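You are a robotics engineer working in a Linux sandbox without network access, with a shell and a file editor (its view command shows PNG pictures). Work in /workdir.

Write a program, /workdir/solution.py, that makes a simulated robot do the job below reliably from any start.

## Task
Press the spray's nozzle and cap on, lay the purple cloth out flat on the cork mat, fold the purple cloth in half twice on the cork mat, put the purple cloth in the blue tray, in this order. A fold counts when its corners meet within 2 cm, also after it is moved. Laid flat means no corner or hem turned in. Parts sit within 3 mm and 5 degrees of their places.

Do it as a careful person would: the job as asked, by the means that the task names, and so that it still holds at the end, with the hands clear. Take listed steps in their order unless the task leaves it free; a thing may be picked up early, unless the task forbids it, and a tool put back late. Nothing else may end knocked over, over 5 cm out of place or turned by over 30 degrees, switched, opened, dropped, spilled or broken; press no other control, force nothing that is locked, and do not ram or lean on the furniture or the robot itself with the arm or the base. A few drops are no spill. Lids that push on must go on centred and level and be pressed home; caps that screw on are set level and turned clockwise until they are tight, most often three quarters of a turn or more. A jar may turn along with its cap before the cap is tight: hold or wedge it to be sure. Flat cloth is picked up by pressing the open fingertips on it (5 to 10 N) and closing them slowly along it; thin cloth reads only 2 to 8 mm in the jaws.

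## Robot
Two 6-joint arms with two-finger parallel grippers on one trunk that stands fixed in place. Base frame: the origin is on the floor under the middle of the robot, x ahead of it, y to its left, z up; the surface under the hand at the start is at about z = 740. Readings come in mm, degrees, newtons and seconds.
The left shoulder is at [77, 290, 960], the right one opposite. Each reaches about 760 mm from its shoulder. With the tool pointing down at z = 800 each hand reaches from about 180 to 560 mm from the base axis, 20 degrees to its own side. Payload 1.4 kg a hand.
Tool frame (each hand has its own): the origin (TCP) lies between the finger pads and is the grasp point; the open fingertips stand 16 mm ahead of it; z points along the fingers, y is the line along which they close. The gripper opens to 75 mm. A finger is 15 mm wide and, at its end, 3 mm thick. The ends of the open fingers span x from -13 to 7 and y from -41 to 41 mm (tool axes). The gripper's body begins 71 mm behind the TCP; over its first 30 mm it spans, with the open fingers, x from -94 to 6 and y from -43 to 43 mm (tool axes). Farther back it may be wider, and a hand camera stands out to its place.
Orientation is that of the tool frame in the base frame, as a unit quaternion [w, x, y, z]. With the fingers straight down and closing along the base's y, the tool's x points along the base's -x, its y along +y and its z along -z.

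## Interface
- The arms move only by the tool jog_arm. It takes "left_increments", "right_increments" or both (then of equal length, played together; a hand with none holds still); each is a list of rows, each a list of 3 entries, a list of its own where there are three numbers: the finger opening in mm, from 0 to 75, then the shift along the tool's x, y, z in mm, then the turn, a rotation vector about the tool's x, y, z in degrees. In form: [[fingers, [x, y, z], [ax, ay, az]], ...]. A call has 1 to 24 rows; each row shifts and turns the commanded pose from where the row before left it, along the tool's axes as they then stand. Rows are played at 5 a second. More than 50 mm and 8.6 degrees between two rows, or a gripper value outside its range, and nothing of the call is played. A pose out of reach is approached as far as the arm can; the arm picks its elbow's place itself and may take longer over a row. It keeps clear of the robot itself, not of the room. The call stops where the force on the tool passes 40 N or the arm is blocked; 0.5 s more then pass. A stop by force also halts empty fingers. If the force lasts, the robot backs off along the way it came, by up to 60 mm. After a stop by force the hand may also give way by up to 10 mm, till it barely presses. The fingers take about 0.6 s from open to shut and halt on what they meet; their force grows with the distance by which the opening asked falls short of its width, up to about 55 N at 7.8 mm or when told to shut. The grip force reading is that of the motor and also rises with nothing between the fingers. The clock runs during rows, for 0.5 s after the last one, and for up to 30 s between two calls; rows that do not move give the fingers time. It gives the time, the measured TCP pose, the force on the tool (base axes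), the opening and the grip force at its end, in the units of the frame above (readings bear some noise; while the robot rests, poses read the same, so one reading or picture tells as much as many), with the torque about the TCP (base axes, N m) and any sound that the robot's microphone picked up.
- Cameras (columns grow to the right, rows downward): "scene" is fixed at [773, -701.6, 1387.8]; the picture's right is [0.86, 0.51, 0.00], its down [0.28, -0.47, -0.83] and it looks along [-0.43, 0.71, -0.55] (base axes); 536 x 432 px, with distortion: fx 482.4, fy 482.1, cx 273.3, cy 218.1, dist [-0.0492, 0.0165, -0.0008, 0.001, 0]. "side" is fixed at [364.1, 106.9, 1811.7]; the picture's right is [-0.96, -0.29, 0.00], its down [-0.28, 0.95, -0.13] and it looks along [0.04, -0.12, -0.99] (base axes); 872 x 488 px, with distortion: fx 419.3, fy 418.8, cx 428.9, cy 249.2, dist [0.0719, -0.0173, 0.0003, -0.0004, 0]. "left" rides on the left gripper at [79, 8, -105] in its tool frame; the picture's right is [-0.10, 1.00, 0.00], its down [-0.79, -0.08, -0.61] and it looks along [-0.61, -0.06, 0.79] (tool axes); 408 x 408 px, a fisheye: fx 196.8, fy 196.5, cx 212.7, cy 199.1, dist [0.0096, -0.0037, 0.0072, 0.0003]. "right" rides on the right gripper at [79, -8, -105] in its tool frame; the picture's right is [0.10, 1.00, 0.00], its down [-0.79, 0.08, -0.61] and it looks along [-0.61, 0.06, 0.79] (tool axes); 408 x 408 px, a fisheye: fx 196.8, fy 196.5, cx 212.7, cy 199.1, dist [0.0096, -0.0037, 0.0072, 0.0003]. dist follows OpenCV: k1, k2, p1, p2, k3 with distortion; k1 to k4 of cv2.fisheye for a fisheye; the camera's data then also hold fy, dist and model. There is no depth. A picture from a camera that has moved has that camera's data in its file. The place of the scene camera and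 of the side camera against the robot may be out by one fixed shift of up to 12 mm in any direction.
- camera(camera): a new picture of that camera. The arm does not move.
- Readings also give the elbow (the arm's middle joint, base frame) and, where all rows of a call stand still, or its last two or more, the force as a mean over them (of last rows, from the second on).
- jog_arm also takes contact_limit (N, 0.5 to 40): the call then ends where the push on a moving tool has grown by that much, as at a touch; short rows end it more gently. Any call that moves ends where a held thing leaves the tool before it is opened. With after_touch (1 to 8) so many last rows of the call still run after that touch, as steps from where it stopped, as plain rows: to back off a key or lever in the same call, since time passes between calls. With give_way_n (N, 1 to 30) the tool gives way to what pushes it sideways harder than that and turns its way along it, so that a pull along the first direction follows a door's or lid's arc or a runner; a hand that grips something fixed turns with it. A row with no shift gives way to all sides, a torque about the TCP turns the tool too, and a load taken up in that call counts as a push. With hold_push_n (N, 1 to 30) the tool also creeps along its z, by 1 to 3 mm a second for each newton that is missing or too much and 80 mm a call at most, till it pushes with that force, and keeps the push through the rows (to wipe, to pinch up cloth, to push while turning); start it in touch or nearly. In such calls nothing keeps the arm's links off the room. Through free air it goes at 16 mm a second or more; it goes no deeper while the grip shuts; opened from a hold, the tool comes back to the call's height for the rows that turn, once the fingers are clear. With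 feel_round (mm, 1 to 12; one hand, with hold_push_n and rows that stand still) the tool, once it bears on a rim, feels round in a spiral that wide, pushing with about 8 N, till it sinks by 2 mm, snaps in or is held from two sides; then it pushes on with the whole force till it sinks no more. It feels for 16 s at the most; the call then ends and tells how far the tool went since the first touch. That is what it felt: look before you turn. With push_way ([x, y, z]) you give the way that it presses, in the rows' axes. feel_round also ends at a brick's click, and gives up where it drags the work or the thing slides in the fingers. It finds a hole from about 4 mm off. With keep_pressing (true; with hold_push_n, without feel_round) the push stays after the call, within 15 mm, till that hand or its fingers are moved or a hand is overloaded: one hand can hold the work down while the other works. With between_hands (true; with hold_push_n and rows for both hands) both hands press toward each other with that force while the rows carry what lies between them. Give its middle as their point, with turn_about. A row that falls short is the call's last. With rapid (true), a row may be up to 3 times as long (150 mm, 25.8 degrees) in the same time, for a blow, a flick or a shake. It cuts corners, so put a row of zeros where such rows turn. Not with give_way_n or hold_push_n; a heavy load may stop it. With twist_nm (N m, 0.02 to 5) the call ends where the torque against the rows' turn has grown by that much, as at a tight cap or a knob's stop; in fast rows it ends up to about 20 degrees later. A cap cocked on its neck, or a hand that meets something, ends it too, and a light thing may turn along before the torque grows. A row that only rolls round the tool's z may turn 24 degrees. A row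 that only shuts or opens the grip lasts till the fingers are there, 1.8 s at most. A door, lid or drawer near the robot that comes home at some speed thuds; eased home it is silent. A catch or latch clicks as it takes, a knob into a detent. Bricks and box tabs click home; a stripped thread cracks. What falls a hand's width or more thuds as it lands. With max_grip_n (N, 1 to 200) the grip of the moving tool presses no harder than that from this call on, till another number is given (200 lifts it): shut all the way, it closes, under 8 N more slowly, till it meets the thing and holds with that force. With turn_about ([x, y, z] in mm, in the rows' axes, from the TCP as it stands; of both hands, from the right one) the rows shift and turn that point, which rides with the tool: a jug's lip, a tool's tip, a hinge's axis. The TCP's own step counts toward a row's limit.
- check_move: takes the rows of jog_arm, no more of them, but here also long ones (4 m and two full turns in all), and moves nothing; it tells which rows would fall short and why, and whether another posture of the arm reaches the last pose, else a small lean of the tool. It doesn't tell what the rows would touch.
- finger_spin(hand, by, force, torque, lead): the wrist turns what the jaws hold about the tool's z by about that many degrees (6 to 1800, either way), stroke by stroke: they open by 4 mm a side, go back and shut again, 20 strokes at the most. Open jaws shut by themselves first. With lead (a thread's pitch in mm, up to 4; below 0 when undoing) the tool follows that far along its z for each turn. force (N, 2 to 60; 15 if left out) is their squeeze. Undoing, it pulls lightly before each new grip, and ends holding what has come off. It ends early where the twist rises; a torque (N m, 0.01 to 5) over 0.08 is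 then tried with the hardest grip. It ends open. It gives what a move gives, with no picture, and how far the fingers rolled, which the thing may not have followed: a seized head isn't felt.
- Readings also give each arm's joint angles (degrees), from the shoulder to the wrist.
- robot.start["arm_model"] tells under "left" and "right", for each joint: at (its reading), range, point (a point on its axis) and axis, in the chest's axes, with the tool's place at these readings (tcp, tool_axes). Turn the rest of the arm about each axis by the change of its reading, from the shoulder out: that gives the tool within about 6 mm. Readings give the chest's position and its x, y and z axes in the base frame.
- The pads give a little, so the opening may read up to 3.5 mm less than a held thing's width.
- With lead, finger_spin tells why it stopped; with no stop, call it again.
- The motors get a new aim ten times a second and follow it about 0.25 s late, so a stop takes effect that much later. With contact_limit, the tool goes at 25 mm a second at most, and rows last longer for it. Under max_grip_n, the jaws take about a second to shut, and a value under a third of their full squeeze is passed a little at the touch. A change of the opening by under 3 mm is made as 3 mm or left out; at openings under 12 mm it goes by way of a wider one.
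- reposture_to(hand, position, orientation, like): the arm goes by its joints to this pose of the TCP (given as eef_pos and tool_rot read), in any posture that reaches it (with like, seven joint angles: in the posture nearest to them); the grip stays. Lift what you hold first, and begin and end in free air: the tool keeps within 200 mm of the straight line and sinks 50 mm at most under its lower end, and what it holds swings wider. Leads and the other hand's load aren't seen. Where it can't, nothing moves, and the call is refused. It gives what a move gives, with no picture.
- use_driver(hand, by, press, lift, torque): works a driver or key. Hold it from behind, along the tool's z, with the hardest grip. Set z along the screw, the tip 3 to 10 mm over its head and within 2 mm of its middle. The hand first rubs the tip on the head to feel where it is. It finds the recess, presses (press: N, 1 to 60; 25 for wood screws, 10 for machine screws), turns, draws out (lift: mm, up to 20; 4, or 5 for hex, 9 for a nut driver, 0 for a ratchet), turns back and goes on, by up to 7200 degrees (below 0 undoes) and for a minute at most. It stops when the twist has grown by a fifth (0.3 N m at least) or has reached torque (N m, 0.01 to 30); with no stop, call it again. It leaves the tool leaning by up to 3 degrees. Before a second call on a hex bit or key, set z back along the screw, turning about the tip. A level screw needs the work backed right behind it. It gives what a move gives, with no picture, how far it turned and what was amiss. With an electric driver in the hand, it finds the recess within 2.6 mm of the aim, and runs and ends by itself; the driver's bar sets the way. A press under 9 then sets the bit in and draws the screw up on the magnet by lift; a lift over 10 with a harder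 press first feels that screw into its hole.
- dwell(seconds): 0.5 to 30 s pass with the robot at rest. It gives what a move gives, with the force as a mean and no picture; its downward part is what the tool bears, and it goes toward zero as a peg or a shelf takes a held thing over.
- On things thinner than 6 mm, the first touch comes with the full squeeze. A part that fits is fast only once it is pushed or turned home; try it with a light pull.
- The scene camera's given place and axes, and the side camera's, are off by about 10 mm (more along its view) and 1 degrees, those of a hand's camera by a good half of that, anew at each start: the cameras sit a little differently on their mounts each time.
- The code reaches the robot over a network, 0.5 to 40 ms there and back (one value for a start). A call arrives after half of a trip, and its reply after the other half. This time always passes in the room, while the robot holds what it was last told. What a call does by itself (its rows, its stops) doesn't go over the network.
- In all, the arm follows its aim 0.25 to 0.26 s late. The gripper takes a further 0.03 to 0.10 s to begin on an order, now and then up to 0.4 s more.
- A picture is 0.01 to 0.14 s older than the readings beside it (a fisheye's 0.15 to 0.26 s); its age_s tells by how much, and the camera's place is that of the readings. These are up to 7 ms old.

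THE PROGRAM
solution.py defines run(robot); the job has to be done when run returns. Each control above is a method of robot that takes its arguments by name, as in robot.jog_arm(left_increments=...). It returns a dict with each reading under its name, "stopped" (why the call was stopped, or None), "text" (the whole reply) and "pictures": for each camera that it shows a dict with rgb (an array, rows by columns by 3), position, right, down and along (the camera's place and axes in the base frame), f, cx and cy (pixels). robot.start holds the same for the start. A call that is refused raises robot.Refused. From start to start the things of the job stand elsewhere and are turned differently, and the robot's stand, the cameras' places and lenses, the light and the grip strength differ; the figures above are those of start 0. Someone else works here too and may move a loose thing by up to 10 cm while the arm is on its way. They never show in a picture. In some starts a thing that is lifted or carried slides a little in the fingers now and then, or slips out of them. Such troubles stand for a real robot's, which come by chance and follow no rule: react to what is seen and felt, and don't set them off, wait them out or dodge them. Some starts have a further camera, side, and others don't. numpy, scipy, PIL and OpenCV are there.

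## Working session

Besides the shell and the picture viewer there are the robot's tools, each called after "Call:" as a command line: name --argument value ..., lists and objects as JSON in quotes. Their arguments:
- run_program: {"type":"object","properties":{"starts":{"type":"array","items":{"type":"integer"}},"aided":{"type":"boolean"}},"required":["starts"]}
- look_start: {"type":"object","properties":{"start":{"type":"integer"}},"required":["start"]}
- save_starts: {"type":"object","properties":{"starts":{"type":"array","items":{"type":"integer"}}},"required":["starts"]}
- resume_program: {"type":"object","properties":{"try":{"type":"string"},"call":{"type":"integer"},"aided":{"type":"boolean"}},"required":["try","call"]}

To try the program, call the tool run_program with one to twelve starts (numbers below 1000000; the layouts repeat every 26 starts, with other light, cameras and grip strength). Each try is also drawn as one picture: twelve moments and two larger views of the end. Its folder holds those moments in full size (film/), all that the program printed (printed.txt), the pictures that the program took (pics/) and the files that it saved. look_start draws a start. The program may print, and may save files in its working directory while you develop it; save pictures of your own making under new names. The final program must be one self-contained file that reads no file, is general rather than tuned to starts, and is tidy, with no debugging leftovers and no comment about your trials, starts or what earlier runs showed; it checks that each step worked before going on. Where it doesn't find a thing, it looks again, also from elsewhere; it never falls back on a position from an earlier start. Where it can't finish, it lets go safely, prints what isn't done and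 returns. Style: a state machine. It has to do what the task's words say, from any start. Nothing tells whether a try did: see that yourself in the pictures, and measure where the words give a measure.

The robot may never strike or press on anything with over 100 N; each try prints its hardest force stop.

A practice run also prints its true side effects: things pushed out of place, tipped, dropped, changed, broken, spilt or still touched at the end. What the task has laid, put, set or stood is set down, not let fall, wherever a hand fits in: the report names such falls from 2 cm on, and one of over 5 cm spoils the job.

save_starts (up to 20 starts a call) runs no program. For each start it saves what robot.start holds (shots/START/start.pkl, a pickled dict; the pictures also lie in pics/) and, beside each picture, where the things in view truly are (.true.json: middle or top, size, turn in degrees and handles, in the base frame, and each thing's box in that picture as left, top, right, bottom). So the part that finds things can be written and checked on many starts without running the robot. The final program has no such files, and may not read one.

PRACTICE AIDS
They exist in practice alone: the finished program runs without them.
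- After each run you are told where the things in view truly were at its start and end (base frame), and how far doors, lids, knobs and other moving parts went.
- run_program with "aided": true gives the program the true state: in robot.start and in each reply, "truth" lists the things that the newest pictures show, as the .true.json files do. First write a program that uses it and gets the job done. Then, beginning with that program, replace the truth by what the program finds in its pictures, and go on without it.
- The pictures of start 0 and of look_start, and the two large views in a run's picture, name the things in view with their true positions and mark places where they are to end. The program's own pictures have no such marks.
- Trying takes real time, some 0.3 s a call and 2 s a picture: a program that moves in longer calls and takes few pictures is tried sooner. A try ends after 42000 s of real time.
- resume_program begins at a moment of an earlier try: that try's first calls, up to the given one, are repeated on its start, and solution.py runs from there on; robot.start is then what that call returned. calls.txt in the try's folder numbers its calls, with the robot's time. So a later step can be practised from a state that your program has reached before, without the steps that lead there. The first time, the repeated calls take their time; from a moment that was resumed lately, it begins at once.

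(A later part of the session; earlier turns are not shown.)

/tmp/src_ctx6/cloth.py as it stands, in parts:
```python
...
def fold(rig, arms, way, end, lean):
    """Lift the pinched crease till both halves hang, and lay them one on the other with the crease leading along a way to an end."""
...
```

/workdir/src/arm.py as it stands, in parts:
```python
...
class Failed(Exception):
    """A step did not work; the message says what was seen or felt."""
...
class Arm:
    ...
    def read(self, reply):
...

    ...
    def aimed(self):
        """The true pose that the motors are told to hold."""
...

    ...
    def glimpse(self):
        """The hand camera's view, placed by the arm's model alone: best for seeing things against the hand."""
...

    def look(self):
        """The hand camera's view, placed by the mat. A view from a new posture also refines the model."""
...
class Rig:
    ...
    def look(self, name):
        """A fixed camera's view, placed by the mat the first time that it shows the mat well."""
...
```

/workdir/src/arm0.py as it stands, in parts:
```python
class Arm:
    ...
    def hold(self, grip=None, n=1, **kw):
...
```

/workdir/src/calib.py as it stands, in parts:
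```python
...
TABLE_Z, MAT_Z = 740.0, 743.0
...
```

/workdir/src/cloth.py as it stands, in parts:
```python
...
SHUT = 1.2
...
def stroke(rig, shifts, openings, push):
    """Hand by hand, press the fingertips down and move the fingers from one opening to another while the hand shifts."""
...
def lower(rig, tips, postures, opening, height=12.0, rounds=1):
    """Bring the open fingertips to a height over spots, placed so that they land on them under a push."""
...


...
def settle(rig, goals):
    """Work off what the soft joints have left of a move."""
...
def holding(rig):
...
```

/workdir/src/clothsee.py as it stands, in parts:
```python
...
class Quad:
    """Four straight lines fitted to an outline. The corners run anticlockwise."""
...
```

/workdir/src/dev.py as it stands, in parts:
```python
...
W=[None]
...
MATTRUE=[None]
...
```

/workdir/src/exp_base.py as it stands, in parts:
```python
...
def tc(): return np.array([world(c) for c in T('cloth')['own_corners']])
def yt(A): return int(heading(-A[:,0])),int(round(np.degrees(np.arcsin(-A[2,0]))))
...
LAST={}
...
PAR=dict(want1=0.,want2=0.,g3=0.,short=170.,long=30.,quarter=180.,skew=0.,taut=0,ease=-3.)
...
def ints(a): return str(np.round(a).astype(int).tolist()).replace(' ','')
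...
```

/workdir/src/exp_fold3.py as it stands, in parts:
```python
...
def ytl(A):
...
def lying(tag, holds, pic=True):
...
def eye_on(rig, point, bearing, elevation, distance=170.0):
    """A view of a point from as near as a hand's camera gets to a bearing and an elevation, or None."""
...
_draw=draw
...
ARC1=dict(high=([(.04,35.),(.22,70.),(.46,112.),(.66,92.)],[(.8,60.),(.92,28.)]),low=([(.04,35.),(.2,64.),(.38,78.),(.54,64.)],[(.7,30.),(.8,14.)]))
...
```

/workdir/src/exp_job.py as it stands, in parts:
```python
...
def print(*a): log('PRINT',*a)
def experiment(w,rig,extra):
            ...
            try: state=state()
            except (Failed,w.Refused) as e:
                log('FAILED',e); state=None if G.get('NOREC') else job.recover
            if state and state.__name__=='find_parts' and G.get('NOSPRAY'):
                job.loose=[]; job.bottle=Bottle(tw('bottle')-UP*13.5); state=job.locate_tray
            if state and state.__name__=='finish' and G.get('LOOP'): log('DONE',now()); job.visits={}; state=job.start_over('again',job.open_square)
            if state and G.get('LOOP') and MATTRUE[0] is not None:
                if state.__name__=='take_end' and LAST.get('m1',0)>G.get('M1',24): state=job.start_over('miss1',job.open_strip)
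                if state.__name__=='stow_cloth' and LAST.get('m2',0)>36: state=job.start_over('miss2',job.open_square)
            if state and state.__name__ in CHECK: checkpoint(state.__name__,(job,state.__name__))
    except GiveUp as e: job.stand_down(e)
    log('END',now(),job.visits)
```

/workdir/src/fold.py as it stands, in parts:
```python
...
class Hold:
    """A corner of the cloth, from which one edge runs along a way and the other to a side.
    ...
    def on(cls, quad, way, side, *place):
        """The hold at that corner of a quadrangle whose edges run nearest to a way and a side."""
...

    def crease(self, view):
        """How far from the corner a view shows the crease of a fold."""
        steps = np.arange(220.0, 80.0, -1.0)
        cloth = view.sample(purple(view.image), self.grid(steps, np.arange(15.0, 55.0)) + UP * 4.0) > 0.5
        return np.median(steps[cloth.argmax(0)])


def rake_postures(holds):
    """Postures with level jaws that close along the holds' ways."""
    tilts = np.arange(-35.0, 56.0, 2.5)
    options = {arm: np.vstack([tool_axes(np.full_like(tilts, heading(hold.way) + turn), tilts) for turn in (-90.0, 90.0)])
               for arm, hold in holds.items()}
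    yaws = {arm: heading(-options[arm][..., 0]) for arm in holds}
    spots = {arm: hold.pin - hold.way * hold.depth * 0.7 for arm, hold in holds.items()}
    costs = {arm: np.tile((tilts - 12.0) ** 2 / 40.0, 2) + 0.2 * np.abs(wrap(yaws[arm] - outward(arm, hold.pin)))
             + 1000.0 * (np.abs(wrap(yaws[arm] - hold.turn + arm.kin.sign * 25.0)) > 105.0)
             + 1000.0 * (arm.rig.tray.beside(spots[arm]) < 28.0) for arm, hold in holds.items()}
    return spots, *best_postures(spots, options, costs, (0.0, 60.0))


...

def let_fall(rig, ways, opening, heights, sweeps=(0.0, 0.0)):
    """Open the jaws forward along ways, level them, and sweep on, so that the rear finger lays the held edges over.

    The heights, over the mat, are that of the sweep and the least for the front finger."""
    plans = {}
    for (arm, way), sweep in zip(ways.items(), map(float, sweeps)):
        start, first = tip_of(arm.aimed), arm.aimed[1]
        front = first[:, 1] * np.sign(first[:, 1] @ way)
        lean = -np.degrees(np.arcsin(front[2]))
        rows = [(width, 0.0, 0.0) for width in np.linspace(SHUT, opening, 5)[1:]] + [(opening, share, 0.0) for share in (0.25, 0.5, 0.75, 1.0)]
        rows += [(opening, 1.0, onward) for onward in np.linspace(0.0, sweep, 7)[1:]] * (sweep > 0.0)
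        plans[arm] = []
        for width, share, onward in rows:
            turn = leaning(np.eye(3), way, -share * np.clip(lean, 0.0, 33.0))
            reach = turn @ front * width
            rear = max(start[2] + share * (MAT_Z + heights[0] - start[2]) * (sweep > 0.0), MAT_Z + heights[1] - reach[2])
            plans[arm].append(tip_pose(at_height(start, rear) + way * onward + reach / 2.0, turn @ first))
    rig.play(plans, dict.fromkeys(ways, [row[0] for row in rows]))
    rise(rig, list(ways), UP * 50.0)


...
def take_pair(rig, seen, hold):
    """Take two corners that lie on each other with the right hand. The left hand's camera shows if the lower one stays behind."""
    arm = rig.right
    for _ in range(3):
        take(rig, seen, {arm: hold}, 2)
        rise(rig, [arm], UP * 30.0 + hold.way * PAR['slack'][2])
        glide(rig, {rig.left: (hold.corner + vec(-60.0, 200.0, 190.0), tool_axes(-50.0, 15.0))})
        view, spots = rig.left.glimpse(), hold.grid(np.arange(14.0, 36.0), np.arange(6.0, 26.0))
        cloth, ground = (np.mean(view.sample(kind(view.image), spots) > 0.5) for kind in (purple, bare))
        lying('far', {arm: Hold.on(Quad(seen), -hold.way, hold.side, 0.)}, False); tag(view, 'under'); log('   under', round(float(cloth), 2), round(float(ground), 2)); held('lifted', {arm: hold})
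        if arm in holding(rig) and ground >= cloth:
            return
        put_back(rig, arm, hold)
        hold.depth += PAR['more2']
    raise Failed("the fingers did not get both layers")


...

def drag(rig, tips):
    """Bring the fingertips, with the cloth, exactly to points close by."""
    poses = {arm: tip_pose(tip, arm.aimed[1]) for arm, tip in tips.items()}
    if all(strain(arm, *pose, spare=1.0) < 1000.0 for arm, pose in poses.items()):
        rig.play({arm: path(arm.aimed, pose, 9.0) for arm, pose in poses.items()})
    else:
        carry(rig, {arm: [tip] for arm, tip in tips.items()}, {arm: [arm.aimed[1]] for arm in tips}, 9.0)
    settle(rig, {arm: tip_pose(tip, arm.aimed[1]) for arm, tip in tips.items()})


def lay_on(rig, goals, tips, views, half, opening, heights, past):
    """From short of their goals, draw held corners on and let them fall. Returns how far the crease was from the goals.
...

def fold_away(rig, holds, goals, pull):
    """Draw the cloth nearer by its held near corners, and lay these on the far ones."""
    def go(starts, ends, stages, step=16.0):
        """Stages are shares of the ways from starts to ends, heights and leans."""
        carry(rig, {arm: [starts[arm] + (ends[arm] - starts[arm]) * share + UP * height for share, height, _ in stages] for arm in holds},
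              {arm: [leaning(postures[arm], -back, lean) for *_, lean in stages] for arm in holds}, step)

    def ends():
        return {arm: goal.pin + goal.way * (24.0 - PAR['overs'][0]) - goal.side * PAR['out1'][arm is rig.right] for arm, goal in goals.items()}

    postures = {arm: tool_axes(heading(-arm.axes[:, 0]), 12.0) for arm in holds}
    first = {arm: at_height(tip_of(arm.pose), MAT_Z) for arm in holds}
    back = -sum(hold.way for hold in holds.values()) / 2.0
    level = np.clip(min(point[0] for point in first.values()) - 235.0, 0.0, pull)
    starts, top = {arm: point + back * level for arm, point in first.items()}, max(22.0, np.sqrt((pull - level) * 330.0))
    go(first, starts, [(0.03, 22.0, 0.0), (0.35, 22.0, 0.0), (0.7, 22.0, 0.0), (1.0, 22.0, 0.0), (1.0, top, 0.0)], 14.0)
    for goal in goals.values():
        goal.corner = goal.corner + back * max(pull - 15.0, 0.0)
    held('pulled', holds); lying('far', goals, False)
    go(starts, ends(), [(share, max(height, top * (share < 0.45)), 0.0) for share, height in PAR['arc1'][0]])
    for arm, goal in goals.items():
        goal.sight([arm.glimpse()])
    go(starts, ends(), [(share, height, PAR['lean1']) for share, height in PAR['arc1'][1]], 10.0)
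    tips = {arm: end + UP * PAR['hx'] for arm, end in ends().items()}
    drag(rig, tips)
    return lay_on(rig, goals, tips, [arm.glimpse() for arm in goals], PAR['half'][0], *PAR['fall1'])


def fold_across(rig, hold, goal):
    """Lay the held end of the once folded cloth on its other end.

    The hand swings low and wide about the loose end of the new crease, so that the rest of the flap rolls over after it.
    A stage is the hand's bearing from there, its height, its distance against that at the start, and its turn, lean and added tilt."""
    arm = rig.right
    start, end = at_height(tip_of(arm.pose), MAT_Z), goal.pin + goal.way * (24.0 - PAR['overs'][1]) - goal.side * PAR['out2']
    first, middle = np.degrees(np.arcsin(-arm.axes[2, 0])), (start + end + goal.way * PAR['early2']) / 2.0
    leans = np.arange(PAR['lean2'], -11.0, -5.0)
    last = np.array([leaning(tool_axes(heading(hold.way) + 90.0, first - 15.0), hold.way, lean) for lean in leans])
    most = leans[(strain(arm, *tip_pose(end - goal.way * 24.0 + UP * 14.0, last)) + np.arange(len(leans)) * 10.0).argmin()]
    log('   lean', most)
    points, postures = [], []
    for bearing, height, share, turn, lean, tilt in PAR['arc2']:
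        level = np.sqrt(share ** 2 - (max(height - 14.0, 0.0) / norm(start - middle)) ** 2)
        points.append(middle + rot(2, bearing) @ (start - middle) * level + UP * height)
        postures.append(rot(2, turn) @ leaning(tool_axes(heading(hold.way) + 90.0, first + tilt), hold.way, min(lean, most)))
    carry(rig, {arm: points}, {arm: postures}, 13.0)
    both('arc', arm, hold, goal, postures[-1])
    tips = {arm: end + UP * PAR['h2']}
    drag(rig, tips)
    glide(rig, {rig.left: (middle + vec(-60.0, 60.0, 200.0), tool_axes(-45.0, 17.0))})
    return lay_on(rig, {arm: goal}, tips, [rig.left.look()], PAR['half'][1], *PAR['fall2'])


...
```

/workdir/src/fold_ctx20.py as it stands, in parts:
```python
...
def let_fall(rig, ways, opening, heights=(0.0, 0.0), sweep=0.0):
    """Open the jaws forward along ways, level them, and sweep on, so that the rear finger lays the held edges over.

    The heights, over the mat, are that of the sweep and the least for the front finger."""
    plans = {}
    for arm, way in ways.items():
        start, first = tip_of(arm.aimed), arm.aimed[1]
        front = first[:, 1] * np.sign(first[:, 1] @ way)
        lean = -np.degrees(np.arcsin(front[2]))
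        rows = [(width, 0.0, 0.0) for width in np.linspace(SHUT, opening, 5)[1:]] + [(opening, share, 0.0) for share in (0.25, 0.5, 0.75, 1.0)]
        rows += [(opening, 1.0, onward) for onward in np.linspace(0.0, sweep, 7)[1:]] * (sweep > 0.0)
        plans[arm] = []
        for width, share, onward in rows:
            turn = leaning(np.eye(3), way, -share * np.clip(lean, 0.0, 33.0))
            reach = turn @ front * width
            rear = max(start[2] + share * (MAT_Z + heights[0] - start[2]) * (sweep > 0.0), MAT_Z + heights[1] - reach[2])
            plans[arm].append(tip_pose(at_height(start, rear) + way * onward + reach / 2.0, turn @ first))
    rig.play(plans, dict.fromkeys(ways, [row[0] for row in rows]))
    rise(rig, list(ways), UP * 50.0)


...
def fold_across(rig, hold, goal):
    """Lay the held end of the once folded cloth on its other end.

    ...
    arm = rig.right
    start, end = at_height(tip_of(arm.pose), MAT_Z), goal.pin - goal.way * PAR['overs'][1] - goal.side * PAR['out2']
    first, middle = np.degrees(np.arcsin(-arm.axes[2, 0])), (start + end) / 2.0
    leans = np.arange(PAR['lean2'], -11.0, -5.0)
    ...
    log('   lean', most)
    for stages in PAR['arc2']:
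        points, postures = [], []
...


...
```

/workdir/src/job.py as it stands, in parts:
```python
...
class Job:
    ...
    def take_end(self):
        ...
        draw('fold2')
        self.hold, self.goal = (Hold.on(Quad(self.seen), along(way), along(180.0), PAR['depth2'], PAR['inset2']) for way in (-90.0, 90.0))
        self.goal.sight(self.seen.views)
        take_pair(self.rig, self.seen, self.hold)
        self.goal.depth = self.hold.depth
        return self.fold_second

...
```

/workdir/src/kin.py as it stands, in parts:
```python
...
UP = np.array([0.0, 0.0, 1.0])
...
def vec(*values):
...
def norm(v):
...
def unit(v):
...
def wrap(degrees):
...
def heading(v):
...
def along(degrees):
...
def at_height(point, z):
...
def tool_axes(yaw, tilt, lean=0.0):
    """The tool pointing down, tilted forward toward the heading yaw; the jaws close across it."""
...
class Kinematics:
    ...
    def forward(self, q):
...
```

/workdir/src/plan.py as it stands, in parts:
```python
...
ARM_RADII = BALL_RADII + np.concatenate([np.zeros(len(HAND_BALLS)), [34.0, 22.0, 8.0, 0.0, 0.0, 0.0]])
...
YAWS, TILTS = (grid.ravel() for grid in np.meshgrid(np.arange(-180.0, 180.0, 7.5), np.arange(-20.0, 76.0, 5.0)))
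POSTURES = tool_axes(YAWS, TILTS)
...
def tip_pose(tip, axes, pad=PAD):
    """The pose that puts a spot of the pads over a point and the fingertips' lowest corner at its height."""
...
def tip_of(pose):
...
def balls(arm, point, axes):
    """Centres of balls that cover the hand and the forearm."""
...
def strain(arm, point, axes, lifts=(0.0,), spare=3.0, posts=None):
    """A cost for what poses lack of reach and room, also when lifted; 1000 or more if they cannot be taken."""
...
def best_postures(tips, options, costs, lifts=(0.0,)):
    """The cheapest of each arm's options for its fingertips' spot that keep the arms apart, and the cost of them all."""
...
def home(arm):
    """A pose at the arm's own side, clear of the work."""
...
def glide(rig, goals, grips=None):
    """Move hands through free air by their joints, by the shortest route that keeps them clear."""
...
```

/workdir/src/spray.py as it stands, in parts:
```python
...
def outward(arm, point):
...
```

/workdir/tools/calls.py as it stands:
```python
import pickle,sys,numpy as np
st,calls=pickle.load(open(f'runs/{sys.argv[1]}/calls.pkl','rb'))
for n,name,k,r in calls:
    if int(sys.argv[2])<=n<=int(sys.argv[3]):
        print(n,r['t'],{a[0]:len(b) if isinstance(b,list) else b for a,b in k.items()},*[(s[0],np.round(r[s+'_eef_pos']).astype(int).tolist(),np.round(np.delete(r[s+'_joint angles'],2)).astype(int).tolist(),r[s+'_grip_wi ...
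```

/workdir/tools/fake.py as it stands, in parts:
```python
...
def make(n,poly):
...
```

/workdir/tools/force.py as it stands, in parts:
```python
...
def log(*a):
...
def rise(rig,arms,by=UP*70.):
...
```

```bash
cd /workdir && cp src/fold.py src/fold_ctx21.py && cp src/job.py src/job_ctx21.py
python3 - <<'EOF'
import re
s=open('/workdir/src/fold.py').read()
a=s.index('\n    def crease(self, view):'); b=s.index('\n\ndef rake_postures')
s=s[:a]+s[b:]
a=s.index('def drag(rig, tips):'); b=s.index('def fold_away')
s=s[:a]+'''def lay_on(rig, goals, tips, opening, heights, sweep):
    """Bring the fingertips exactly to points before the goals, and let the held corners fall on these."""
    settle(rig, {arm: tip_pose(tip, arm.aimed[1]) for arm, tip in tips.items()})
    lying('down', goals, False)
    let_fall(rig, {arm: -goal.way for arm, goal in goals.items()}, opening, heights, sweep)
    lying('laid', goals, False)


def smooth(rig, arm, spot, shift):
    """Press the fingertips on the top layer and slide it over those beneath."""
    costs = 0.1 * np.abs(wrap(YAWS - outward(arm, spot))) + np.abs(TILTS - 10.0) + strain(arm, *tip_pose(spot + shift, POSTURES))
    postures, cost = best_postures({arm: spot}, {arm: POSTURES}, {arm: costs}, (0.0, 60.0))
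    if cost > 1000.0:
        raise Failed("the cloth's corner is out of reach")
    glide(rig, {each: tip_pose(spot + UP * 70.0, postures[arm]) if each is arm else home(each) for each in rig.arms}, {arm: [14.0]})
    lower(rig, {arm: spot}, postures, 14.0, 16.0, 2)
    stroke(rig, {arm: shift}, (14.0, 14.0), PAR['push6'])
    log('   smooth', arm.side, yt(postures[arm]), ints(shift), ints(tip_of(arm.pose) - spot), ints(arm.force))
    rise(rig, [arm], UP * 60.0)


'''+s[b:]
s=s.replace('def let_fall(rig, ways, opening, heights, sweeps=(0.0, 0.0)):','def let_fall(rig, ways, opening, heights, sweep=0.0):').replace('for (arm, way), sweep in zip(ways.items(), map(float, sweeps)):','for arm, way in ways.items():')
s=s.replace('''for width in np.linspace(SHUT, opening, 5)[1:]] + [(opening, share, 0.0) for share in (0.25, 0.5, 0.75, 1.0)]
        rows += [(opening, 1.0, onward) for onward in np.linspace(0.0, sweep, 7)[1:]] * (sweep > 0.0)''','''for width in np.linspace(SHUT, opening, 5)[1:]] + [(opening, share, 0.0) for share in (0.25, 0.5, 0.75, 1.0)]
        rows += [(opening, 1.0, onward) for onward in np.linspace(0.0, sweep, 7)[1:]] * (sweep > 0.0)''')
s=s.replace("goal.pin + goal.way * (24.0 - PAR['overs'][0]) - goal.side","goal.pin + goal.way * PAR['back1'] - goal.side")
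s=s.replace('''    go(starts, ends(), [(share, height, PAR['lean1']) for share, height in PAR['arc1'][1]], 10.0)
    tips = {arm: end + UP * PAR['hx'] for arm, end in ends().items()}
    drag(rig, tips)
    return lay_on(rig, goals, tips, [arm.glimpse() for arm in goals], PAR['half'][0], *PAR['fall1'])
''','''    go(starts, ends(), PAR['down1'], 10.0)
    lay_on(rig, goals, {arm: end + UP * PAR['down1'][-1][1] for arm, end in ends().items()}, *PAR['fall1'])
''')
s=s.replace("goal.pin + goal.way * (24.0 - PAR['overs'][1]) - goal.side * PAR['out2']","goal.pin + goal.way * PAR['back2'] - goal.side * PAR['out2']")
s=s.replace("(start + end + goal.way * PAR['early2']) / 2.0","(start + end) / 2.0").replace("tip_pose(end - goal.way * 24.0 + UP * 14.0, last)","tip_pose(end + UP * PAR['arc2'][-1][1], last)")
s=s.replace('''    tips = {arm: end + UP * PAR['h2']}
    drag(rig, tips)
    glide(rig, {rig.left: (middle + vec(-60.0, 60.0, 200.0), tool_axes(-45.0, 17.0))})
    return lay_on(rig, {arm: goal}, tips, [rig.left.look()], PAR['half'][1], *PAR['fall2'])
''','''    lay_on(rig, {arm: goal}, {arm: points[-1]}, *PAR['fall2'])
''')
s=s.replace("if arm in holding(rig) and ground >= cloth:","if arm in holding(rig) and arm.width > PAR['two'] and ground >= cloth:")
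open('/workdir/src/fold.py','w').write(s)
j=open('/workdir/src/job.py').read()
j=j.replace("        self.goal.depth = self.hold.depth\n","")
j=j.replace("self.hold, self.goal = (Hold.on(Quad(self.seen), along(way), along(180.0), PAR['depth2'], PAR['inset2']) for way in (-90.0, 90.0))","self.hold, self.goal = (Hold.on(Quad(self.seen), along(way), along(180.0), depth, PAR['inset2']) for way, depth in ((-90.0, PAR['depth2']), (90.0, 22.0)))")
open('/workdir/src/job.py','w').write(j)
EOF
cat > src/exp_fold4.py <<'EOF'
PAR.update(out1=(1.,1.),arc1=ARC1['high'],fall0=(22.,(9.,5.),20.),two=1.95,push6=5.)
SWING=[(20,65,.9,-5,5,-5),(45,90,.9,-20,10,-10),(70,75,.92,-35,15,-15),(90,58,.92,-45,20,-15),(110,50,.95,-45,25,-15),(130,46,.95,-35,30,-15),(150,42,.98,-22,35,-15)]
REL1=dict(low=dict(back1=1.,down1=[(.76,68.,0.),(.9,34.,15.),(1.,11.,15.)],fall1=(22.,(9.,5.),24.)),
          high=dict(back1=8.,down1=[(.78,68.,10.),(.9,46.,25.),(1.,28.,25.)],fall1=(22.,(9.,5.),0.)))
REL2=dict(low=dict(back2=6.,arc2=SWING+[(168,32,.99,-8,40,-15),(180,15,1.,0,40,-15)],fall2=(18.,(12.,8.),26.)),
          high=dict(back2=8.,arc2=SWING+[(168,38,.99,-8,40,-15),(180,32,1.,0,40,-15)],fall2=(18.,(12.,8.),0.)))
PAR.update(REL1['low']); PAR.update(REL2['low'])
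def draw(what,*a):
    _draw(what)
    if 'r1' in PAR: PAR.update(REL1[PAR['r1']])
    if 'r2' in PAR: PAR.update(REL2[PAR['r2']])
def peer_at(q,tag,ds,sights=((0.,55.),)):
    rig=W[0].rig
    for d in ds:
        p=q.corners[(q.corners@d).argmax()]
        for turn,e in sights:
            try: v=eye_on(rig,p-10*d,heading(d)+turn,e,160.)
            except Failed as x: v=None
            if v is None: log('   no closeup',e); continue
            v.tag='close_'+tag; v.mount=(q.corners,p); w=v.origin-p; log('   closeup',tag,int(heading(w)),int(np.degrees(np.arcsin(unit(w)[2]))),int(norm(w)))
def closeups(q,tag):
    if not globals().get('CLOSE') or tag=='look': return
    rig=W[0].rig
    if tag=='fold1' and q.sides.min()<175: peer_at(q,tag,[vec(1,1,0),vec(1,-1,0)])
    if tag=='fold2' and q.sides.max()<200: peer_at(q,tag,[vec(1,-1,0)],((0.,55.),(0.,85.),(180.,55.)))
    if MATTRUE[0] is None or not globals().get('PULL') or LAST.pop('pulled',0): return
    C=tc(); (a,b),(c,d)=LAST['prs']; todo=[]
    if tag=='fold1': todo=[(rig.left,b,C[a],vec(1,1,0)),(rig.right,d,C[c],vec(1,-1,0))]
    if tag=='fold2': O=C[[b,c,d]]; todo=[(rig.right,a,(O.max(0)+O.min(0))/2,vec(1,-1,0))]
    for arm,k,goal,out in todo:
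        m=np.maximum((goal-C[k])*out,0)*out
        if 8<norm(m)<45:
            draw('pull')
            try: smooth(rig,arm,at_height(C[k]-out*26,MAT_Z),m+5*unit(m))
            except Failed as x: log('   no pull',x); continue
            rig.look('scene'); N=tc(); log('   PULL',tag,k,ints(m),'DABC',*[ints(N[i]-C[i]) for i in (a,b,d,c)]); C=N; LAST['pulled']=1
    if LAST.get('pulled'): raise Failed('pulled')
EOF
cat tools/dev.sh; cat tools/build.sh; cat tools/force.py; grep -n "LOOP" src/exp_job.py | cut -c1-100; cat tools/line.py
```

```text
#!/bin/bash
# usage: dev.sh "python settings"   (dev build of the state machine)
cd /workdir; (cat src/kin.py src/view.py src/calib.py src/arm.py src/plan.py src/parts.py src/spray.py src/clothsee.py src/cloth.py src/fold.py src/job.py src/main.py src/dev.py src/exp_base.py src/exp_job.py src/exp_fold3.py $EXTRA; echo "STOP=();CHECK=()"; echo "$1") > solution.py; python3 -m py_compile solution.py
#!/bin/bash
# usage: build.sh exp_file   (dev build)
cd /workdir; cat src/kin.py src/view.py src/calib.py src/arm.py $(for f in $EXTRA; do echo src/$f.py; done) src/dev.py src/exp_base.py $1 > solution.py; python3 -m py_compile solution.py
# usage: force.py layout state flat|strip|stripx|quarter [PAR overrides]  : one state against the fake robot
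exec(open('/workdir/tools/fake.py').read())
import sys
print=builtins.print
def log(*a):
    if str(a[0]).strip() not in('hover','QUAD','halves','tray'): print(*[np.round(x,1) if isinstance(x,float) else x for x in a])
def rel(tag,arms,way,wish): print('   ',tag,int(angle_between(arms[0].axes,wish)),end='')
def show(*a): pass
def spy(t): pass
def mark(*a): pass
def rect(c,hx,hy,yaw=0): return (np.array([[hx,hy],[-hx,hy],[-hx,-hy],[hx,-hy]])@rot(2,yaw)[:2,:2].T+c[:2])
_held=held
def held(t,holds):
    _held(t,holds)
    if t=='pulled': f.poly=f.poly+[-(max(f.poly[:,0].max()+m[0]-max(m[0]-30.,PAR['far']),0)-12),0]
    if t=='lifted': pass
_rise=rise
def rise(rig,arms,by=UP*70.):
    _rise(rig,arms,by)
    if abs(by[2]-30.)<.1: f.poly=np.minimum(f.poly,[999,f.poly[:,1].max()-45])
if len(sys.argv)>4: PAR.update(eval(sys.argv[4]))
for n in map(int,sys.argv[1].split(',')):
    f,job=make(n,[[0,0]]*4); rig=job.rig; m=rig.mat.centre; print('=====',n,m)
    f.poly=dict(flat=rect(work_place(rig)-m,148,148,2),strip=rect(np.clip(vec(460.,-70.,743.)-m,[-8,10,0],[8,10,0]),148,73,-28),s52=rect(vec(452.,-27.,743.)-m,148,73,-28),stripy=rect(vec(max(m[0]-18,PAR['far'])-74-m[0],work_place(rig)[1]-m[1],0),74,146,1),stripx=rect(vec(-25,0,0),148,73,-2),
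      quarter=rect(vec(max(m[0]-18,PAR['far'])-74-m[0],work_place(rig)[1]-m[1]-73,0),73,73,0))[sys.argv[3]]
    job.rig.tray=Tray(m+[195,330,0],0.); job.seen=survey(rig); job.held_last=[c.point for c in job.seen.corners if (c.point-job.seen.centre)[0]*int(os.environ.get('HELD',0))>0]; [step(getattr(job,n)) for n in sys.argv[2].split(',')]
36:            if state and state.__name__=='finish' and G.get('LOOP'): log('DONE',now()); job.visit
37:            if state and G.get('LOOP') and MATTRUE[0] is not None:
# usage: line.py RUNGLOB.. : compact history of each start
import sys,glob,re
def nums(s): return [float(x) for x in re.findall(r'-?\d+\.?\d*',s)]
for g in sys.argv[1:]:
  for d in sorted(glob.glob(f'/workdir/runs/{g}*'),key=lambda d:(d.split('_start')[0],int(d.split('start')[-1]))):
    out=[]
    for l in open(d+'/dev.txt'):
        if 'VARIANT' in l: out.append(re.sub(r"[' {}]",'',l.split('VARIANT')[1].strip()))
        if 'STATE fetch' in l or 'STATE open_square' in l: out.append('F')
        if 'STATE fold_first' in l: out.append(f'|{nums(l)[-1]:.0f}s')
        if ' chooseR ' in l: out.append('R')
        if ' choose ' in l: out.append('p')
        if re.search(r' laid -?1.0',l): out[-1]+='>' if nums(l.split('laid')[1])[0]>0 else '<'
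        if 'TRUE look' in l: out.append(f"{nums(l.split('look')[1])[0]*100:.0f}")
        if 'MISS1' in l: out.append('M1'+''.join(re.findall(r"'(\[.*?\])'",l)))
        if 'MISS2' in l: out.append(('T' if 'tray' in l else 'M2:')+str(int(nums(l.split('max')[1])[0])))
        if 'FAILED' in l: out.append('!'+l.split('FAILED')[1].strip()[-22:].replace(' ','_'))
        if 'Traceback' in l: out.append('EXC')
        if ' DONE' in l: out.append('DONE')
    print(d.split('/')[-1].replace('_start','/'),' '.join(out))
```

```bash
cd /workdir && sed -i "s/LAST.get('m2',0)>36/LAST.get('m2',0)>G.get('M2',36)/" src/exp_job.py && sed -i 's/src\/exp_fold3.py \$EXTRA/src\/exp_fold3.py src\/exp_fold4.py $EXTRA/' tools/dev.sh && python3 - <<'EOF'
import glob,re
def nums(s): return [float(x) for x in re.findall(r'-?\d+\.?\d*',s)]
for d in sorted(glob.glob('/workdir/runs/118_*')):
    L=open(d+'/dev.txt').read().split('\n')
    for i,l in enumerate(L):
        if 'TRUE look' in l:
            t=nums(l.split('look')[1]); q=nums(L[i-1].split('look')[1]); acc='fold_first' in L[i+1]
            if t[0]>=.955 and not acc and 'STATE' in L[i+1]: print(d[-2:],t[0],'true sides',[int(x) for x in t[2:6]],'z',[int(x) for x in t[6:]],'top',int(t[1]-743),'| a',q[0],'min',int(min(q[1:5])),'gap',max(q[5:9]),'wob',q[9])
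EOF
grep -h "FAILED" runs/118_*/dev.txt | cut -d' ' -f2- | sed 's/[0-9]\+/N/g' | cut -c1-170 | sort | uniq -c | sort -rn | head
```

```text
t0 0.97 true sides [261, 290, 281, 274] z [6, 1, 4, 1] top 14 | a 0.97 min 287 gap 17.8 wob 12.0
t0 0.96 true sides [270, 292, 288, 280] z [1, 2, 9, 1] top 20 | a 0.95 min 281 gap 14.7 wob 9.9
t0 0.96 true sides [276, 273, 273, 284] z [1, 1, 11, 1] top 20 | a 0.95 min 280 gap 17.9 wob 13.1
t0 0.97 true sides [263, 271, 276, 276] z [11, 15, 1, 14] top 17 | a 0.96 min 283 gap 20.5 wob 14.4
t0 0.97 true sides [273, 269, 283, 281] z [13, 18, 1, 12] top 18 | a 0.97 min 284 gap 20.2 wob 14.6
t0 0.97 true sides [285, 275, 280, 281] z [16, 19, 1, 13] top 19 | a 0.98 min 287 gap 15.6 wob 10.9
t0 0.97 true sides [288, 278, 257, 287] z [10, 20, 1, 13] top 20 | a 0.98 min 285 gap 15.4 wob 11.3
t1 0.97 true sides [289, 286, 279, 276] z [1, 9, 1, 11] top 11 | a 0.97 min 287 gap 15.7 wob 11.2
10 0.97 true sides [274, 271, 290, 292] z [12, 1, 2, 1] top 13 | a 0.97 min 288 gap 18.9 wob 13.7
10 0.98 true sides [287, 278, 288, 287] z [6, 1, 2, 1] top 13 | a 0.98 min 286 gap 15.0 wob 10.7
10 0.98 true sides [289, 275, 286, 289] z [8, 1, 6, 4] top 14 | a 0.97 min 279 gap 16.5 wob 12.6
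10 0.98 true sides [278, 268, 292, 290] z [9, 1, 9, 10] top 12 | a 0.98 min 292 gap 17.2 wob 14.2
10 0.99 true sides [286, 273, 292, 290] z [7, 1, 7, 8] top 13 | a 0.98 min 292 gap 16.3 wob 12.5
10 0.96 true sides [274, 263, 284, 290] z [2, 14, 7, 4] top 14 | a 0.96 min 282 gap 14.3 wob 10.7
10 0.96 true sides [282, 286, 274, 273] z [4, 15, 4, 1] top 16 | a 0.96 min 289 gap 21.0 wob 14.9
13 0.96 true sides [284, 291, 269, 286] z [3, 6, 1, 1] top 13 | a 0.96 min 283 gap 15.4 wob 13.3
18 0.98 true sides [290, 286, 272, 276] z [7, 0, 2, 5] top 9 | a 0.96 min 285 gap 13.8 wob 10.3
18 0.96 true sides [290, 279, 270, 281] z [8, 1, 9, 7] top 15 | a 0.95 min 274 gap 17.5 wob 12.4
18 0.97 true sides [292, 288, 275, 274] z [11, 4, 6, 6] top 14 | a 0.96 min 285 gap 15.2 wob 11.0
18 0.96 true sides [275, 283, 274, 262] z [10, 1, 7, 9] top 17 | a 0.94 min 279 gap 20.5 wob 15.3
18 0.97 true sides [289, 290, 277, 278] z [11, 7, 5, 9] top 12 | a 0.97 min 291 gap 19.2 wob 13.8
t2 0.96 true sides [285, 286, 293, 268] z [5, 16, 1, 1] top 19 | a 0.95 min 273 gap 13.1 wob 9.1
21 0.98 true sides [286, 293, 276, 280] z [12, 1, 3, 10] top 12 | a 0.97 min 283 gap 15.7 wob 11.0
23 0.97 true sides [277, 281, 268, 271] z [10, 14, 1, 1] top 14 | a 0.97 min 290 gap 18.2 wob 12.9
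24 0.96 true sides [289, 291, 287, 274] z [7, 1, 7, 1] top 14 | a 0.96 min 287 gap 15.6 wob 11.1
t3 0.98 true sides [280, 268, 280, 292] z [10, 1, 8, 1] top 19 | a 0.97 min 290 gap 13.8 wob 9.8
t5 0.98 true sides [274, 286, 283, 278] z [15, 1, -2, 11] top 15 | a 0.99 min 292 gap 14.8 wob 10.3
t6 0.97 true sides [274, 285, 284, 284] z [8, 1, 9, 1] top 13 | a 0.99 min 289 gap 14.2 wob 9.6
t6 0.98 true sides [284, 286, 288, 287] z [1, 14, 1, 13] top 14 | a 0.98 min 290 gap 7.5 wob 5.4
      4 FAILED the cloth was not carried all the way (it left the fingers)
      3 FAILED the cloth was not carried all the way (stopped in row N (right hand): the held thing left the tool; the commanded pose is now the measured one)
      3 FAILED the cloth was not carried all the way (stopped in row N (left hand): the held thing left the tool; the commanded pose is now the measured one)
      2 FAILED the fingers did not get the cloth
      1 FAILED the cloth left the fingers
      1 FAILED stopped in row N (left hand): the arm was blocked (hand on the other arm); the commanded pose is now the measured one
```

```bash
cd /workdir && f=$(grep -l "hand on the other arm" runs/118_*/dev.txt); echo $f; grep -B9 -A2 "FAILED.*hand on the other arm" $f | cut -c1-220; n=$(grep "FAILED.*hand on the other arm" $f | sed 's/^\[\([0-9]*\)\].*/\1/'); python3 tools/calls.py $(basename $(dirname $f)) $((n-6)) $((n+1)) | cut -c1-260
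```

```text
runs/118_start3/dev.txt
[758] STATE look_at_cloth 1124.6
[768]    QUAD look area 0.16 sides [157.3 113.4 149.6  84.6] gaps [14.   3.2  2.4  1. ] wob 18.2
[768]    TRUE look 0.21 top 1002.0 sides [279. 193. 197. 280.] z [259.  13.   8.   3.]
[768] STATE spread_cloth 1132.5
[768]    choose 80 [(2, 30), (3, 60)]
[769] TEXT right hand out of reach, approached as far as the arm can: row 15 (row 15: the arm would meet the other arm; short by 20.0 mm and 3.0 degrees)
[770] STOP jog_arm stopped in row 1 (left hand): the arm was blocked (hand on the other arm); the commanded pose is now the measured one
[770] TEXT left hand out of reach, approached as far as the arm can: row 1 (row 1: the arm would meet the other arm; short by 13.0 mm and 0.0 degrees)
[770] TEXT right hand out of reach, approached as far as the arm can: row 1 (row 1: the arm would meet the other arm; short by 20.0 mm and 3.0 degrees)
[770] FAILED stopped in row 1 (left hand): the arm was blocked (hand on the other arm); the commanded pose is now the measured one
[770] STATE recover 1139.3
[771] TEXT left hand out of reach, approached as far as the arm can: row 4 (row 4: joint 4 at its end (1 is at the shoulder); short by 8.0 mm and 0.0 degrees)
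764 1130.6 {'l': 4, 'r': 4} ('l', [401, 257, 1004], [8, 8, 90, 63, 92, 0], 75.0, [1, 0, 1]) ('r', [401, -36, 1022], [38, 21, 71, 61, 89, -6], 75.0, [-1, 0, 0])  
765 1131.5 {'l': 2} ('l', [401, 257, 1004], [8, 8, 90, 63, 92, 0], 75.0, [1, 0, 0])  
767 1132.5 {'r': 2} ('r', [400, -36, 1022], [38, 21, 71, 61, 89, -6], 75.0, [-1, -2, -1])  
769 1138.6 {'l': 17, 'r': 17} ('l', [497, 181, 883], [14, 50, 55, 77, 101, 71], 75.0, [2, 0, 1]) ('r', [382, 117, 931], [57, 38, 69, 41, 112, 26], 75.0, [-2, -2, -1])  
770 1139.3 {'l': 4, 'r': 4} ('l', [499, 181, 882], [14, 50, 55, 76, 101, 71], 75.0, [0, 0, 0]) ('r', [384, 118, 932], [57, 38, 69, 40, 112, 26], 75.0, [0, -2, -1]) stopped in row 1 (left hand): the arm was blocked (hand on the other a 
771 1140.8 {'l': 5} ('l', [512, 191, 927], [14, 51, 42, 86, 105, 71], 75.0, [-1, 2, -7])  
```

```bash
cd /workdir && awk -F'[][]' '$2>=700 && $2<=760' runs/118_start3/dev.txt | cut -c1-200; python3 tools/calls.py 118_start3 720 760 | cut -c1-200
```

```text
[702]    QUAD look area 0.92 sides [284.3 285.1 280.6 292.8] gaps [6.7 0.9 0.2 6.3] wob 6.1
[702]    TRUE look 0.92 top 757.0 sides [291. 281. 285. 274.] z [ 3.  8.  8. 10.]
[702] STATE spread_cloth 1023.7
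[702]    chooseR 7 [(0, 16), (1, 18)]
[706]    hover left (-94, 12) 0.0
[708]    hover right (89, 12) 0.0
[708]    corner [-3,1] 0:[2,-2,3]
[708]    corner [-4,-2] 1:[4,1,8]
[712]    rake [('l', 21.0, (-94, 12), '[2,1,2]', 7.8, 0), ('r', 21.0, (89, 12), '[-4,-3,1]', 4.2, 5)]
[713] STOP jog_arm stopped in row 1 (right hand): the held thing left the tool; the commanded pose is now the measured one
[714]     taken l w7.8 (-94, 12, 2) 0:[-4,-12,11] r w0.0 (88, 12, -1) 1:[1,-6,-5]
[719]    hover right (89, 12) 0.05
[719]    corner [12,0] 1:[5,7,10]
[723]    rake [('r', 25.0, (89, 12), '[-3,-3,1]', 2.5, 4)]
[725]     taken l w7.8 (-94, 12, 2) 0:[-4,-12,11] r w2.5 (89, 13, -2) 1:[0,0,14]
[731]    tension 4.0 273 290
[732] STOP jog_arm stopped in row 9 (left hand): the held thing left the tool; the commanded pose is now the measured one
[732] FAILED the cloth was not carried all the way (stopped in row 9 (left hand): the held thing left the tool; the commanded pose is now the measured one)
[732] STATE recover 1066.7
[733] STOP jog_arm stopped in row 9 (right hand): the held thing left the tool; the commanded pose is now the measured one
[735] FAILED the cloth was not carried all the way (it left the fingers)
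[735] STATE recover 1077.0
[737] STATE look_at_cloth 1080.5
[747]    QUAD look area 0.16 sides [159.8  90.7 128.7 116.2] gaps [16.5  8.4  8.1 14. ] wob 10.5
[747]    TRUE look 0.18 top 1004.0 sides [274. 130. 134. 276.] z [261.   1.  -2.  -2.]
[747] STATE fetch_cloth 1088.6
[751]    hover left (-67, 10) 0.0
[754]    pinch [('l', [-3.1, -0.9, 2.7], 8.7, np.float64(7.59))]
[758] STATE look_at_cloth 1124.6
720 1046.1 {'r': 5} ('r', [355, -106, 779], [35, 27, 119, 21, 82, -53], 35.0, [1, 0, 1])  
721 1047.0 {'r': 2} ('r', [357, -106, 778], [35, 28, 120, 20, 82, -53], 35.0, [1, 0, 1])  
722 1047.9 {'r': 2} ('r', [356, -107, 777], [35, 28, 120, 20, 82, -53], 35.0, [0, 0, 0])  
723 1052.0 {'r': 18, 'm': 200.0} ('r', [372, -110, 765], [33, 32, 116, 20, 82, -55], 2.5, [-3, 0, 4])  
724 1052.8 {'r': 1} ('r', [372, -110, 776], [33, 30, 116, 22, 82, -55], 2.5, [0, 0, -1])  
726 1056.8 {'l': 12, 'r': 12} ('l', [373, 134, 1072], [35, 6, 79, 75, 91, -65], 7.6, [0, 1, 0]) ('r', [371, -121, 1083], [34, 9, 72, 78, 86, -55], 2.5, [1, 0, -1])  
727 1057.9 {'l': 3, 'r': 3} ('l', [375, 140, 1074], [34, 6, 79, 75, 92, -65], 7.6, [1, -1, 1]) ('r', [370, -125, 1084], [34, 9, 72, 78, 87, -55], 2.5, [1, 2, 1])  
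728 1059.0 {'l': 3, 'r': 3} ('l', [374, 143, 1073], [34, 5, 80, 75, 91, -65], 7.6, [1, -2, 0]) ('r', [369, -127, 1084], [33, 8, 73, 78, 86, -55], 2.5, [2, 2, 0])  
729 1060.2 {'l': 3, 'r': 3} ('l', [374, 144, 1074], [33, 5, 80, 74, 90, -65], 7.6, [0, -3, 1]) ('r', [369, -127, 1085], [33, 8, 73, 78, 86, -55], 2.5, [0, 2, -1])  
730 1061.3 {'l': 3, 'r': 3} ('l', [374, 144, 1074], [33, 5, 80, 74, 90, -65], 7.6, [0, -3, 0]) ('r', [369, -128, 1086], [33, 8, 73, 78, 86, -55], 2.5, [1, 3, -1])  
731 1062.4 {'l': 3, 'r': 3} ('l', [374, 144, 1074], [33, 4, 81, 74, 90, -66], 7.6, [0, -3, 1]) ('r', [370, -129, 1086], [32, 8, 73, 78, 85, -56], 2.5, [2, 3, 1])  
732 1066.7 {'l': 13, 'r': 13} ('l', [573, 141, 1070], [15, 34, 48, 63, 68, -77], 0.8, [0, -2, 0]) ('r', [563, -135, 1091], [18, 30, 49, 60, 76, -69], 2.5, [0, 2, 0]) stopped in row 9 (left hand): the 
733 1069.0 {'l': 15} ('l', [447, 306, 1041], [-1, 17, 70, 74, 79, -47], 75.0, [2, 0, 0]) stopped in row 9 (right hand): the held thing left the tool; the comma 
734 1074.5 {'r': 24} ('r', [456, -42, 899], [33, 39, 70, 53, 88, -11], 0.0, [-2, -2, 0])  
735 1077.0 {'r': 10} ('r', [456, 118, 789], [45, 67, 46, 42, 85, 2], 0.0, [0, 0, -1])  
736 1078.5 {'r': 3} ('r', [458, 123, 788], [45, 67, 47, 40, 85, 3], 20.2, [0, 1, -1])  
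737 1080.5 {'r': 7} ('r', [463, 124, 893], [45, 68, 21, 62, 85, 3], 20.2, [0, -1, 0])  
738 1083.0 {'l': 10, 'r': 10} ('l', [401, 139, 1004], [26, 17, 79, 66, 90, -3], 75.0, [2, 0, 0]) ('r', [398, -164, 1014], [22, 8, 90, 59, 90, -2], 75.0, [1, 0, 1])  
739 1083.9 {'l': 2} ('l', [401, 138, 1004], [26, 17, 80, 66, 90, -2], 75.0, [1, -2, 1])  
741 1084.9 {'r': 2} ('r', [398, -164, 1014], [22, 7, 90, 58, 90, -2], 75.0, [1, 1, 1])  
743 1086.7 {'l': 5, 'r': 5} ('l', [396, 280, 1006], [4, 8, 90, 65, 93, 1], 75.0, [1, 1, 1]) ('r', [404, -6, 1020], [40, 26, 64, 62, 88, -7], 75.0, [-2, 0, -2])  
744 1087.6 {'l': 2} ('l', [396, 282, 1006], [4, 8, 90, 64, 93, 2], 75.0, [2, -1, 0])  
746 1088.6 {'r': 2} ('r', [402, -6, 1020], [41, 26, 64, 63, 88, -8], 75.0, [-2, -1, -2])  
748 1091.9 {'l': 11, 'r': 11} ('l', [472, 198, 877], [16, 41, 72, 64, 84, -51], 75.0, [-2, 0, 0]) ('r', [293, -289, 1032], [3, -6, 97, 80, 92, 3], 75.0, [1, 0, 1])  
749 1093.0 {'l': 2} ('l', [473, 198, 829], [16, 43, 79, 55, 84, -52], 75.0, [0, 1, 0])  
750 1094.0 {'l': 2} ('l', [474, 198, 829], [16, 43, 79, 55, 84, -52], 75.0, [-2, 1, 0])  
752 1095.7 {'l': 5} ('l', [474, 196, 773], [16, 48, 83, 46, 83, -53], 52.1, [0, 0, 2])  
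753 1096.6 {'l': 2} ('l', [474, 196, 771], [16, 49, 83, 46, 83, -53], 52.1, [-2, 1, 2])  
754 1106.7 {'l': 17, 'h': 7.0, 'p': 3, 'm': 200.0} ('l', [471, 194, 762], [16, 50, 83, 45, 82, -53], 8.7, [0, -1, 9])  
755 1112.4 {'l': 24} ('l', [453, 183, 1010], [18, 22, 71, 68, 87, -30], 1.4, [-1, 0, 0])  
756 1116.4 {'l': 17} ('l', [458, -130, 768], [46, 63, 60, 24, 86, 0], 1.4, [0, -1, 1])  
757 1122.9 {'l': 4} ('l', [458, -132, 768], [46, 63, 61, 23, 86, 1], 39.8, [1, -1, 1])  
758 1124.6 {'l': 6} ('l', [459, -133, 829], [46, 58, 57, 31, 86, 1], 39.8, [1, 0, 0])  
759 1127.2 {'l': 10, 'r': 10} ('l', [405, 131, 1001], [26, 16, 81, 63, 91, 0], 75.0, [2, -2, 1]) ('r', [396, -167, 1015], [22, 6, 91, 58, 91, -1], 75.0, [-1, -1, 0])  
760 1128.1 {'l': 2} ('l', [403, 133, 1000], [26, 16, 81, 64, 91, -1], 75.0, [1, 0, 0])  
```

```bash
cd /workdir && cat > /tmp/fl <<'EOF'
LOOP=1;CLOSE=1;PULL=1;NOSPRAY=1;TMAX=1300;M1=22;M2=0;PAR.update(short=190,quarter=220,long=60);DRAW=dict(fold1=dict(r1=['low','high']),fold2=dict(r2=['low','high'],out2=[1.,8.],depth2=[20.,24.]),pull=dict(push6=[3.,7.]))
EOF
tools/dev.sh "$(cat /tmp/fl)"; cat > /tmp/g.py <<'EOF'
exec(open('/workdir/tools/fake.py').read())
print=builtins.print
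f,job=make(3,[[0,0]]*4); rig=job.rig
B=[]
for a,q in zip(rig.arms,([14,50,55,76,101,71],[57,38,69,40,112,26])):
    p=a.kin.forward(np.array(q,float)); print(p[0].round(),ytl(p[1])); B.append(balls(a,*p))
d=norm(B[0][:,None]-B[1])-ARM_RADII[:,None]-ARM_RADII
for k in np.argsort(d.ravel())[:5]: print(np.unravel_index(k,d.shape),d.ravel()[k].round())
EOF
tools/py /tmp/g.py 2>&1 | tail -8; tools/py tools/force.py 2,0,3,1 fold_first flat 2>&1 | cut -c1-200 | tail -40
```

```text
[500. 181. 879.] (56, 10, 5)
[386. 120. 935.] (25, 39, -3)
(np.int64(18), np.int64(5)) 12.0
(np.int64(17), np.int64(13)) 18.0
(np.int64(18), np.int64(13)) 19.0
(np.int64(17), np.int64(5)) 27.0
(np.int64(16), np.int64(7)) 28.0
   corner [0,0] 
   corner [0,1] 
   rake [('l', 21.0, (-87, 12), '[0,1,1]', 2.5, 0), ('r', 21.0, (92, 12), '[0,0,1]', 2.5, 0)]
    taken (-88, 12, 1) (92, 12, -1) 113
    pulled (-88, 12, 0) (92, 12, 0) 111
    far (-88, 12, 0) (92, 12, 0)
   corner [2,-10] 
   corner [3,4] 
    down (-82, 11, -25) (88, 1, 15)
    laid (-88, 12, 0) (88, 2, 0)
   GOALS [[430.51, 158.83, -1.0, -0.04, 0.04, -1.0], [441.98, -138.89, -1.0, -0.04, -0.04, 1.0]]
>> fold_first -> check_first cpu 3.3
===== 3 [488. -20. 743.]
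DRAW fold1 {'r1': 'high'}
   corner [0,1] 
   corner [0,0] 
   rake [('l', 21.0, (-87, 12), '[0,1,1]', 2.5, 0), ('r', 21.0, (92, 12), '[0,0,1]', 2.5, 0)]
    taken (-88, 12, 1) (92, 12, -1) 113
    pulled (-88, 12, 0) (92, 12, 0) 111
    far (-88, 12, 0) (92, 12, 0)
   corner [3,-8] 
   corner [4,4] 
    down (-82, 11, -25) (89, 11, 15)
    laid (-88, 12, 0) (92, 12, 0)
   GOALS [[458.87, 155.39, -1.0, -0.04, 0.04, -1.0], [469.48, -141.84, -1.0, -0.04, -0.04, 1.0]]
>> fold_first -> check_first cpu 3.4
===== 1 [538. -70. 743.]
DRAW fold1 {'r1': 'high'}
   corner [0,0] 
   corner [0,0] 
   rake [('l', 21.0, (-87, 12), '[0,1,0]', 2.5, 0), ('r', 21.0, (92, 12), '[0,0,1]', 2.5, 0)]
    taken (-88, 12, 1) (92, 12, -1) 113
    pulled (-84, 11, -20) (90, 12, 10) 112
    far (-84, 11, -20) (90, 12, 10)
   corner [4,-8] 
   corner [4,4] 
    down (-85, 22, -15) (105, 18, 12)
    laid (-91, 22, 0) (108, 15, 1)
   GOALS [[508.39, 108.36, -1.0, -0.04, 0.04, -1.0], [519.46, -188.67, -1.0, -0.04, -0.04, 1.0]]
>> fold_first -> check_first cpu 3.4
```

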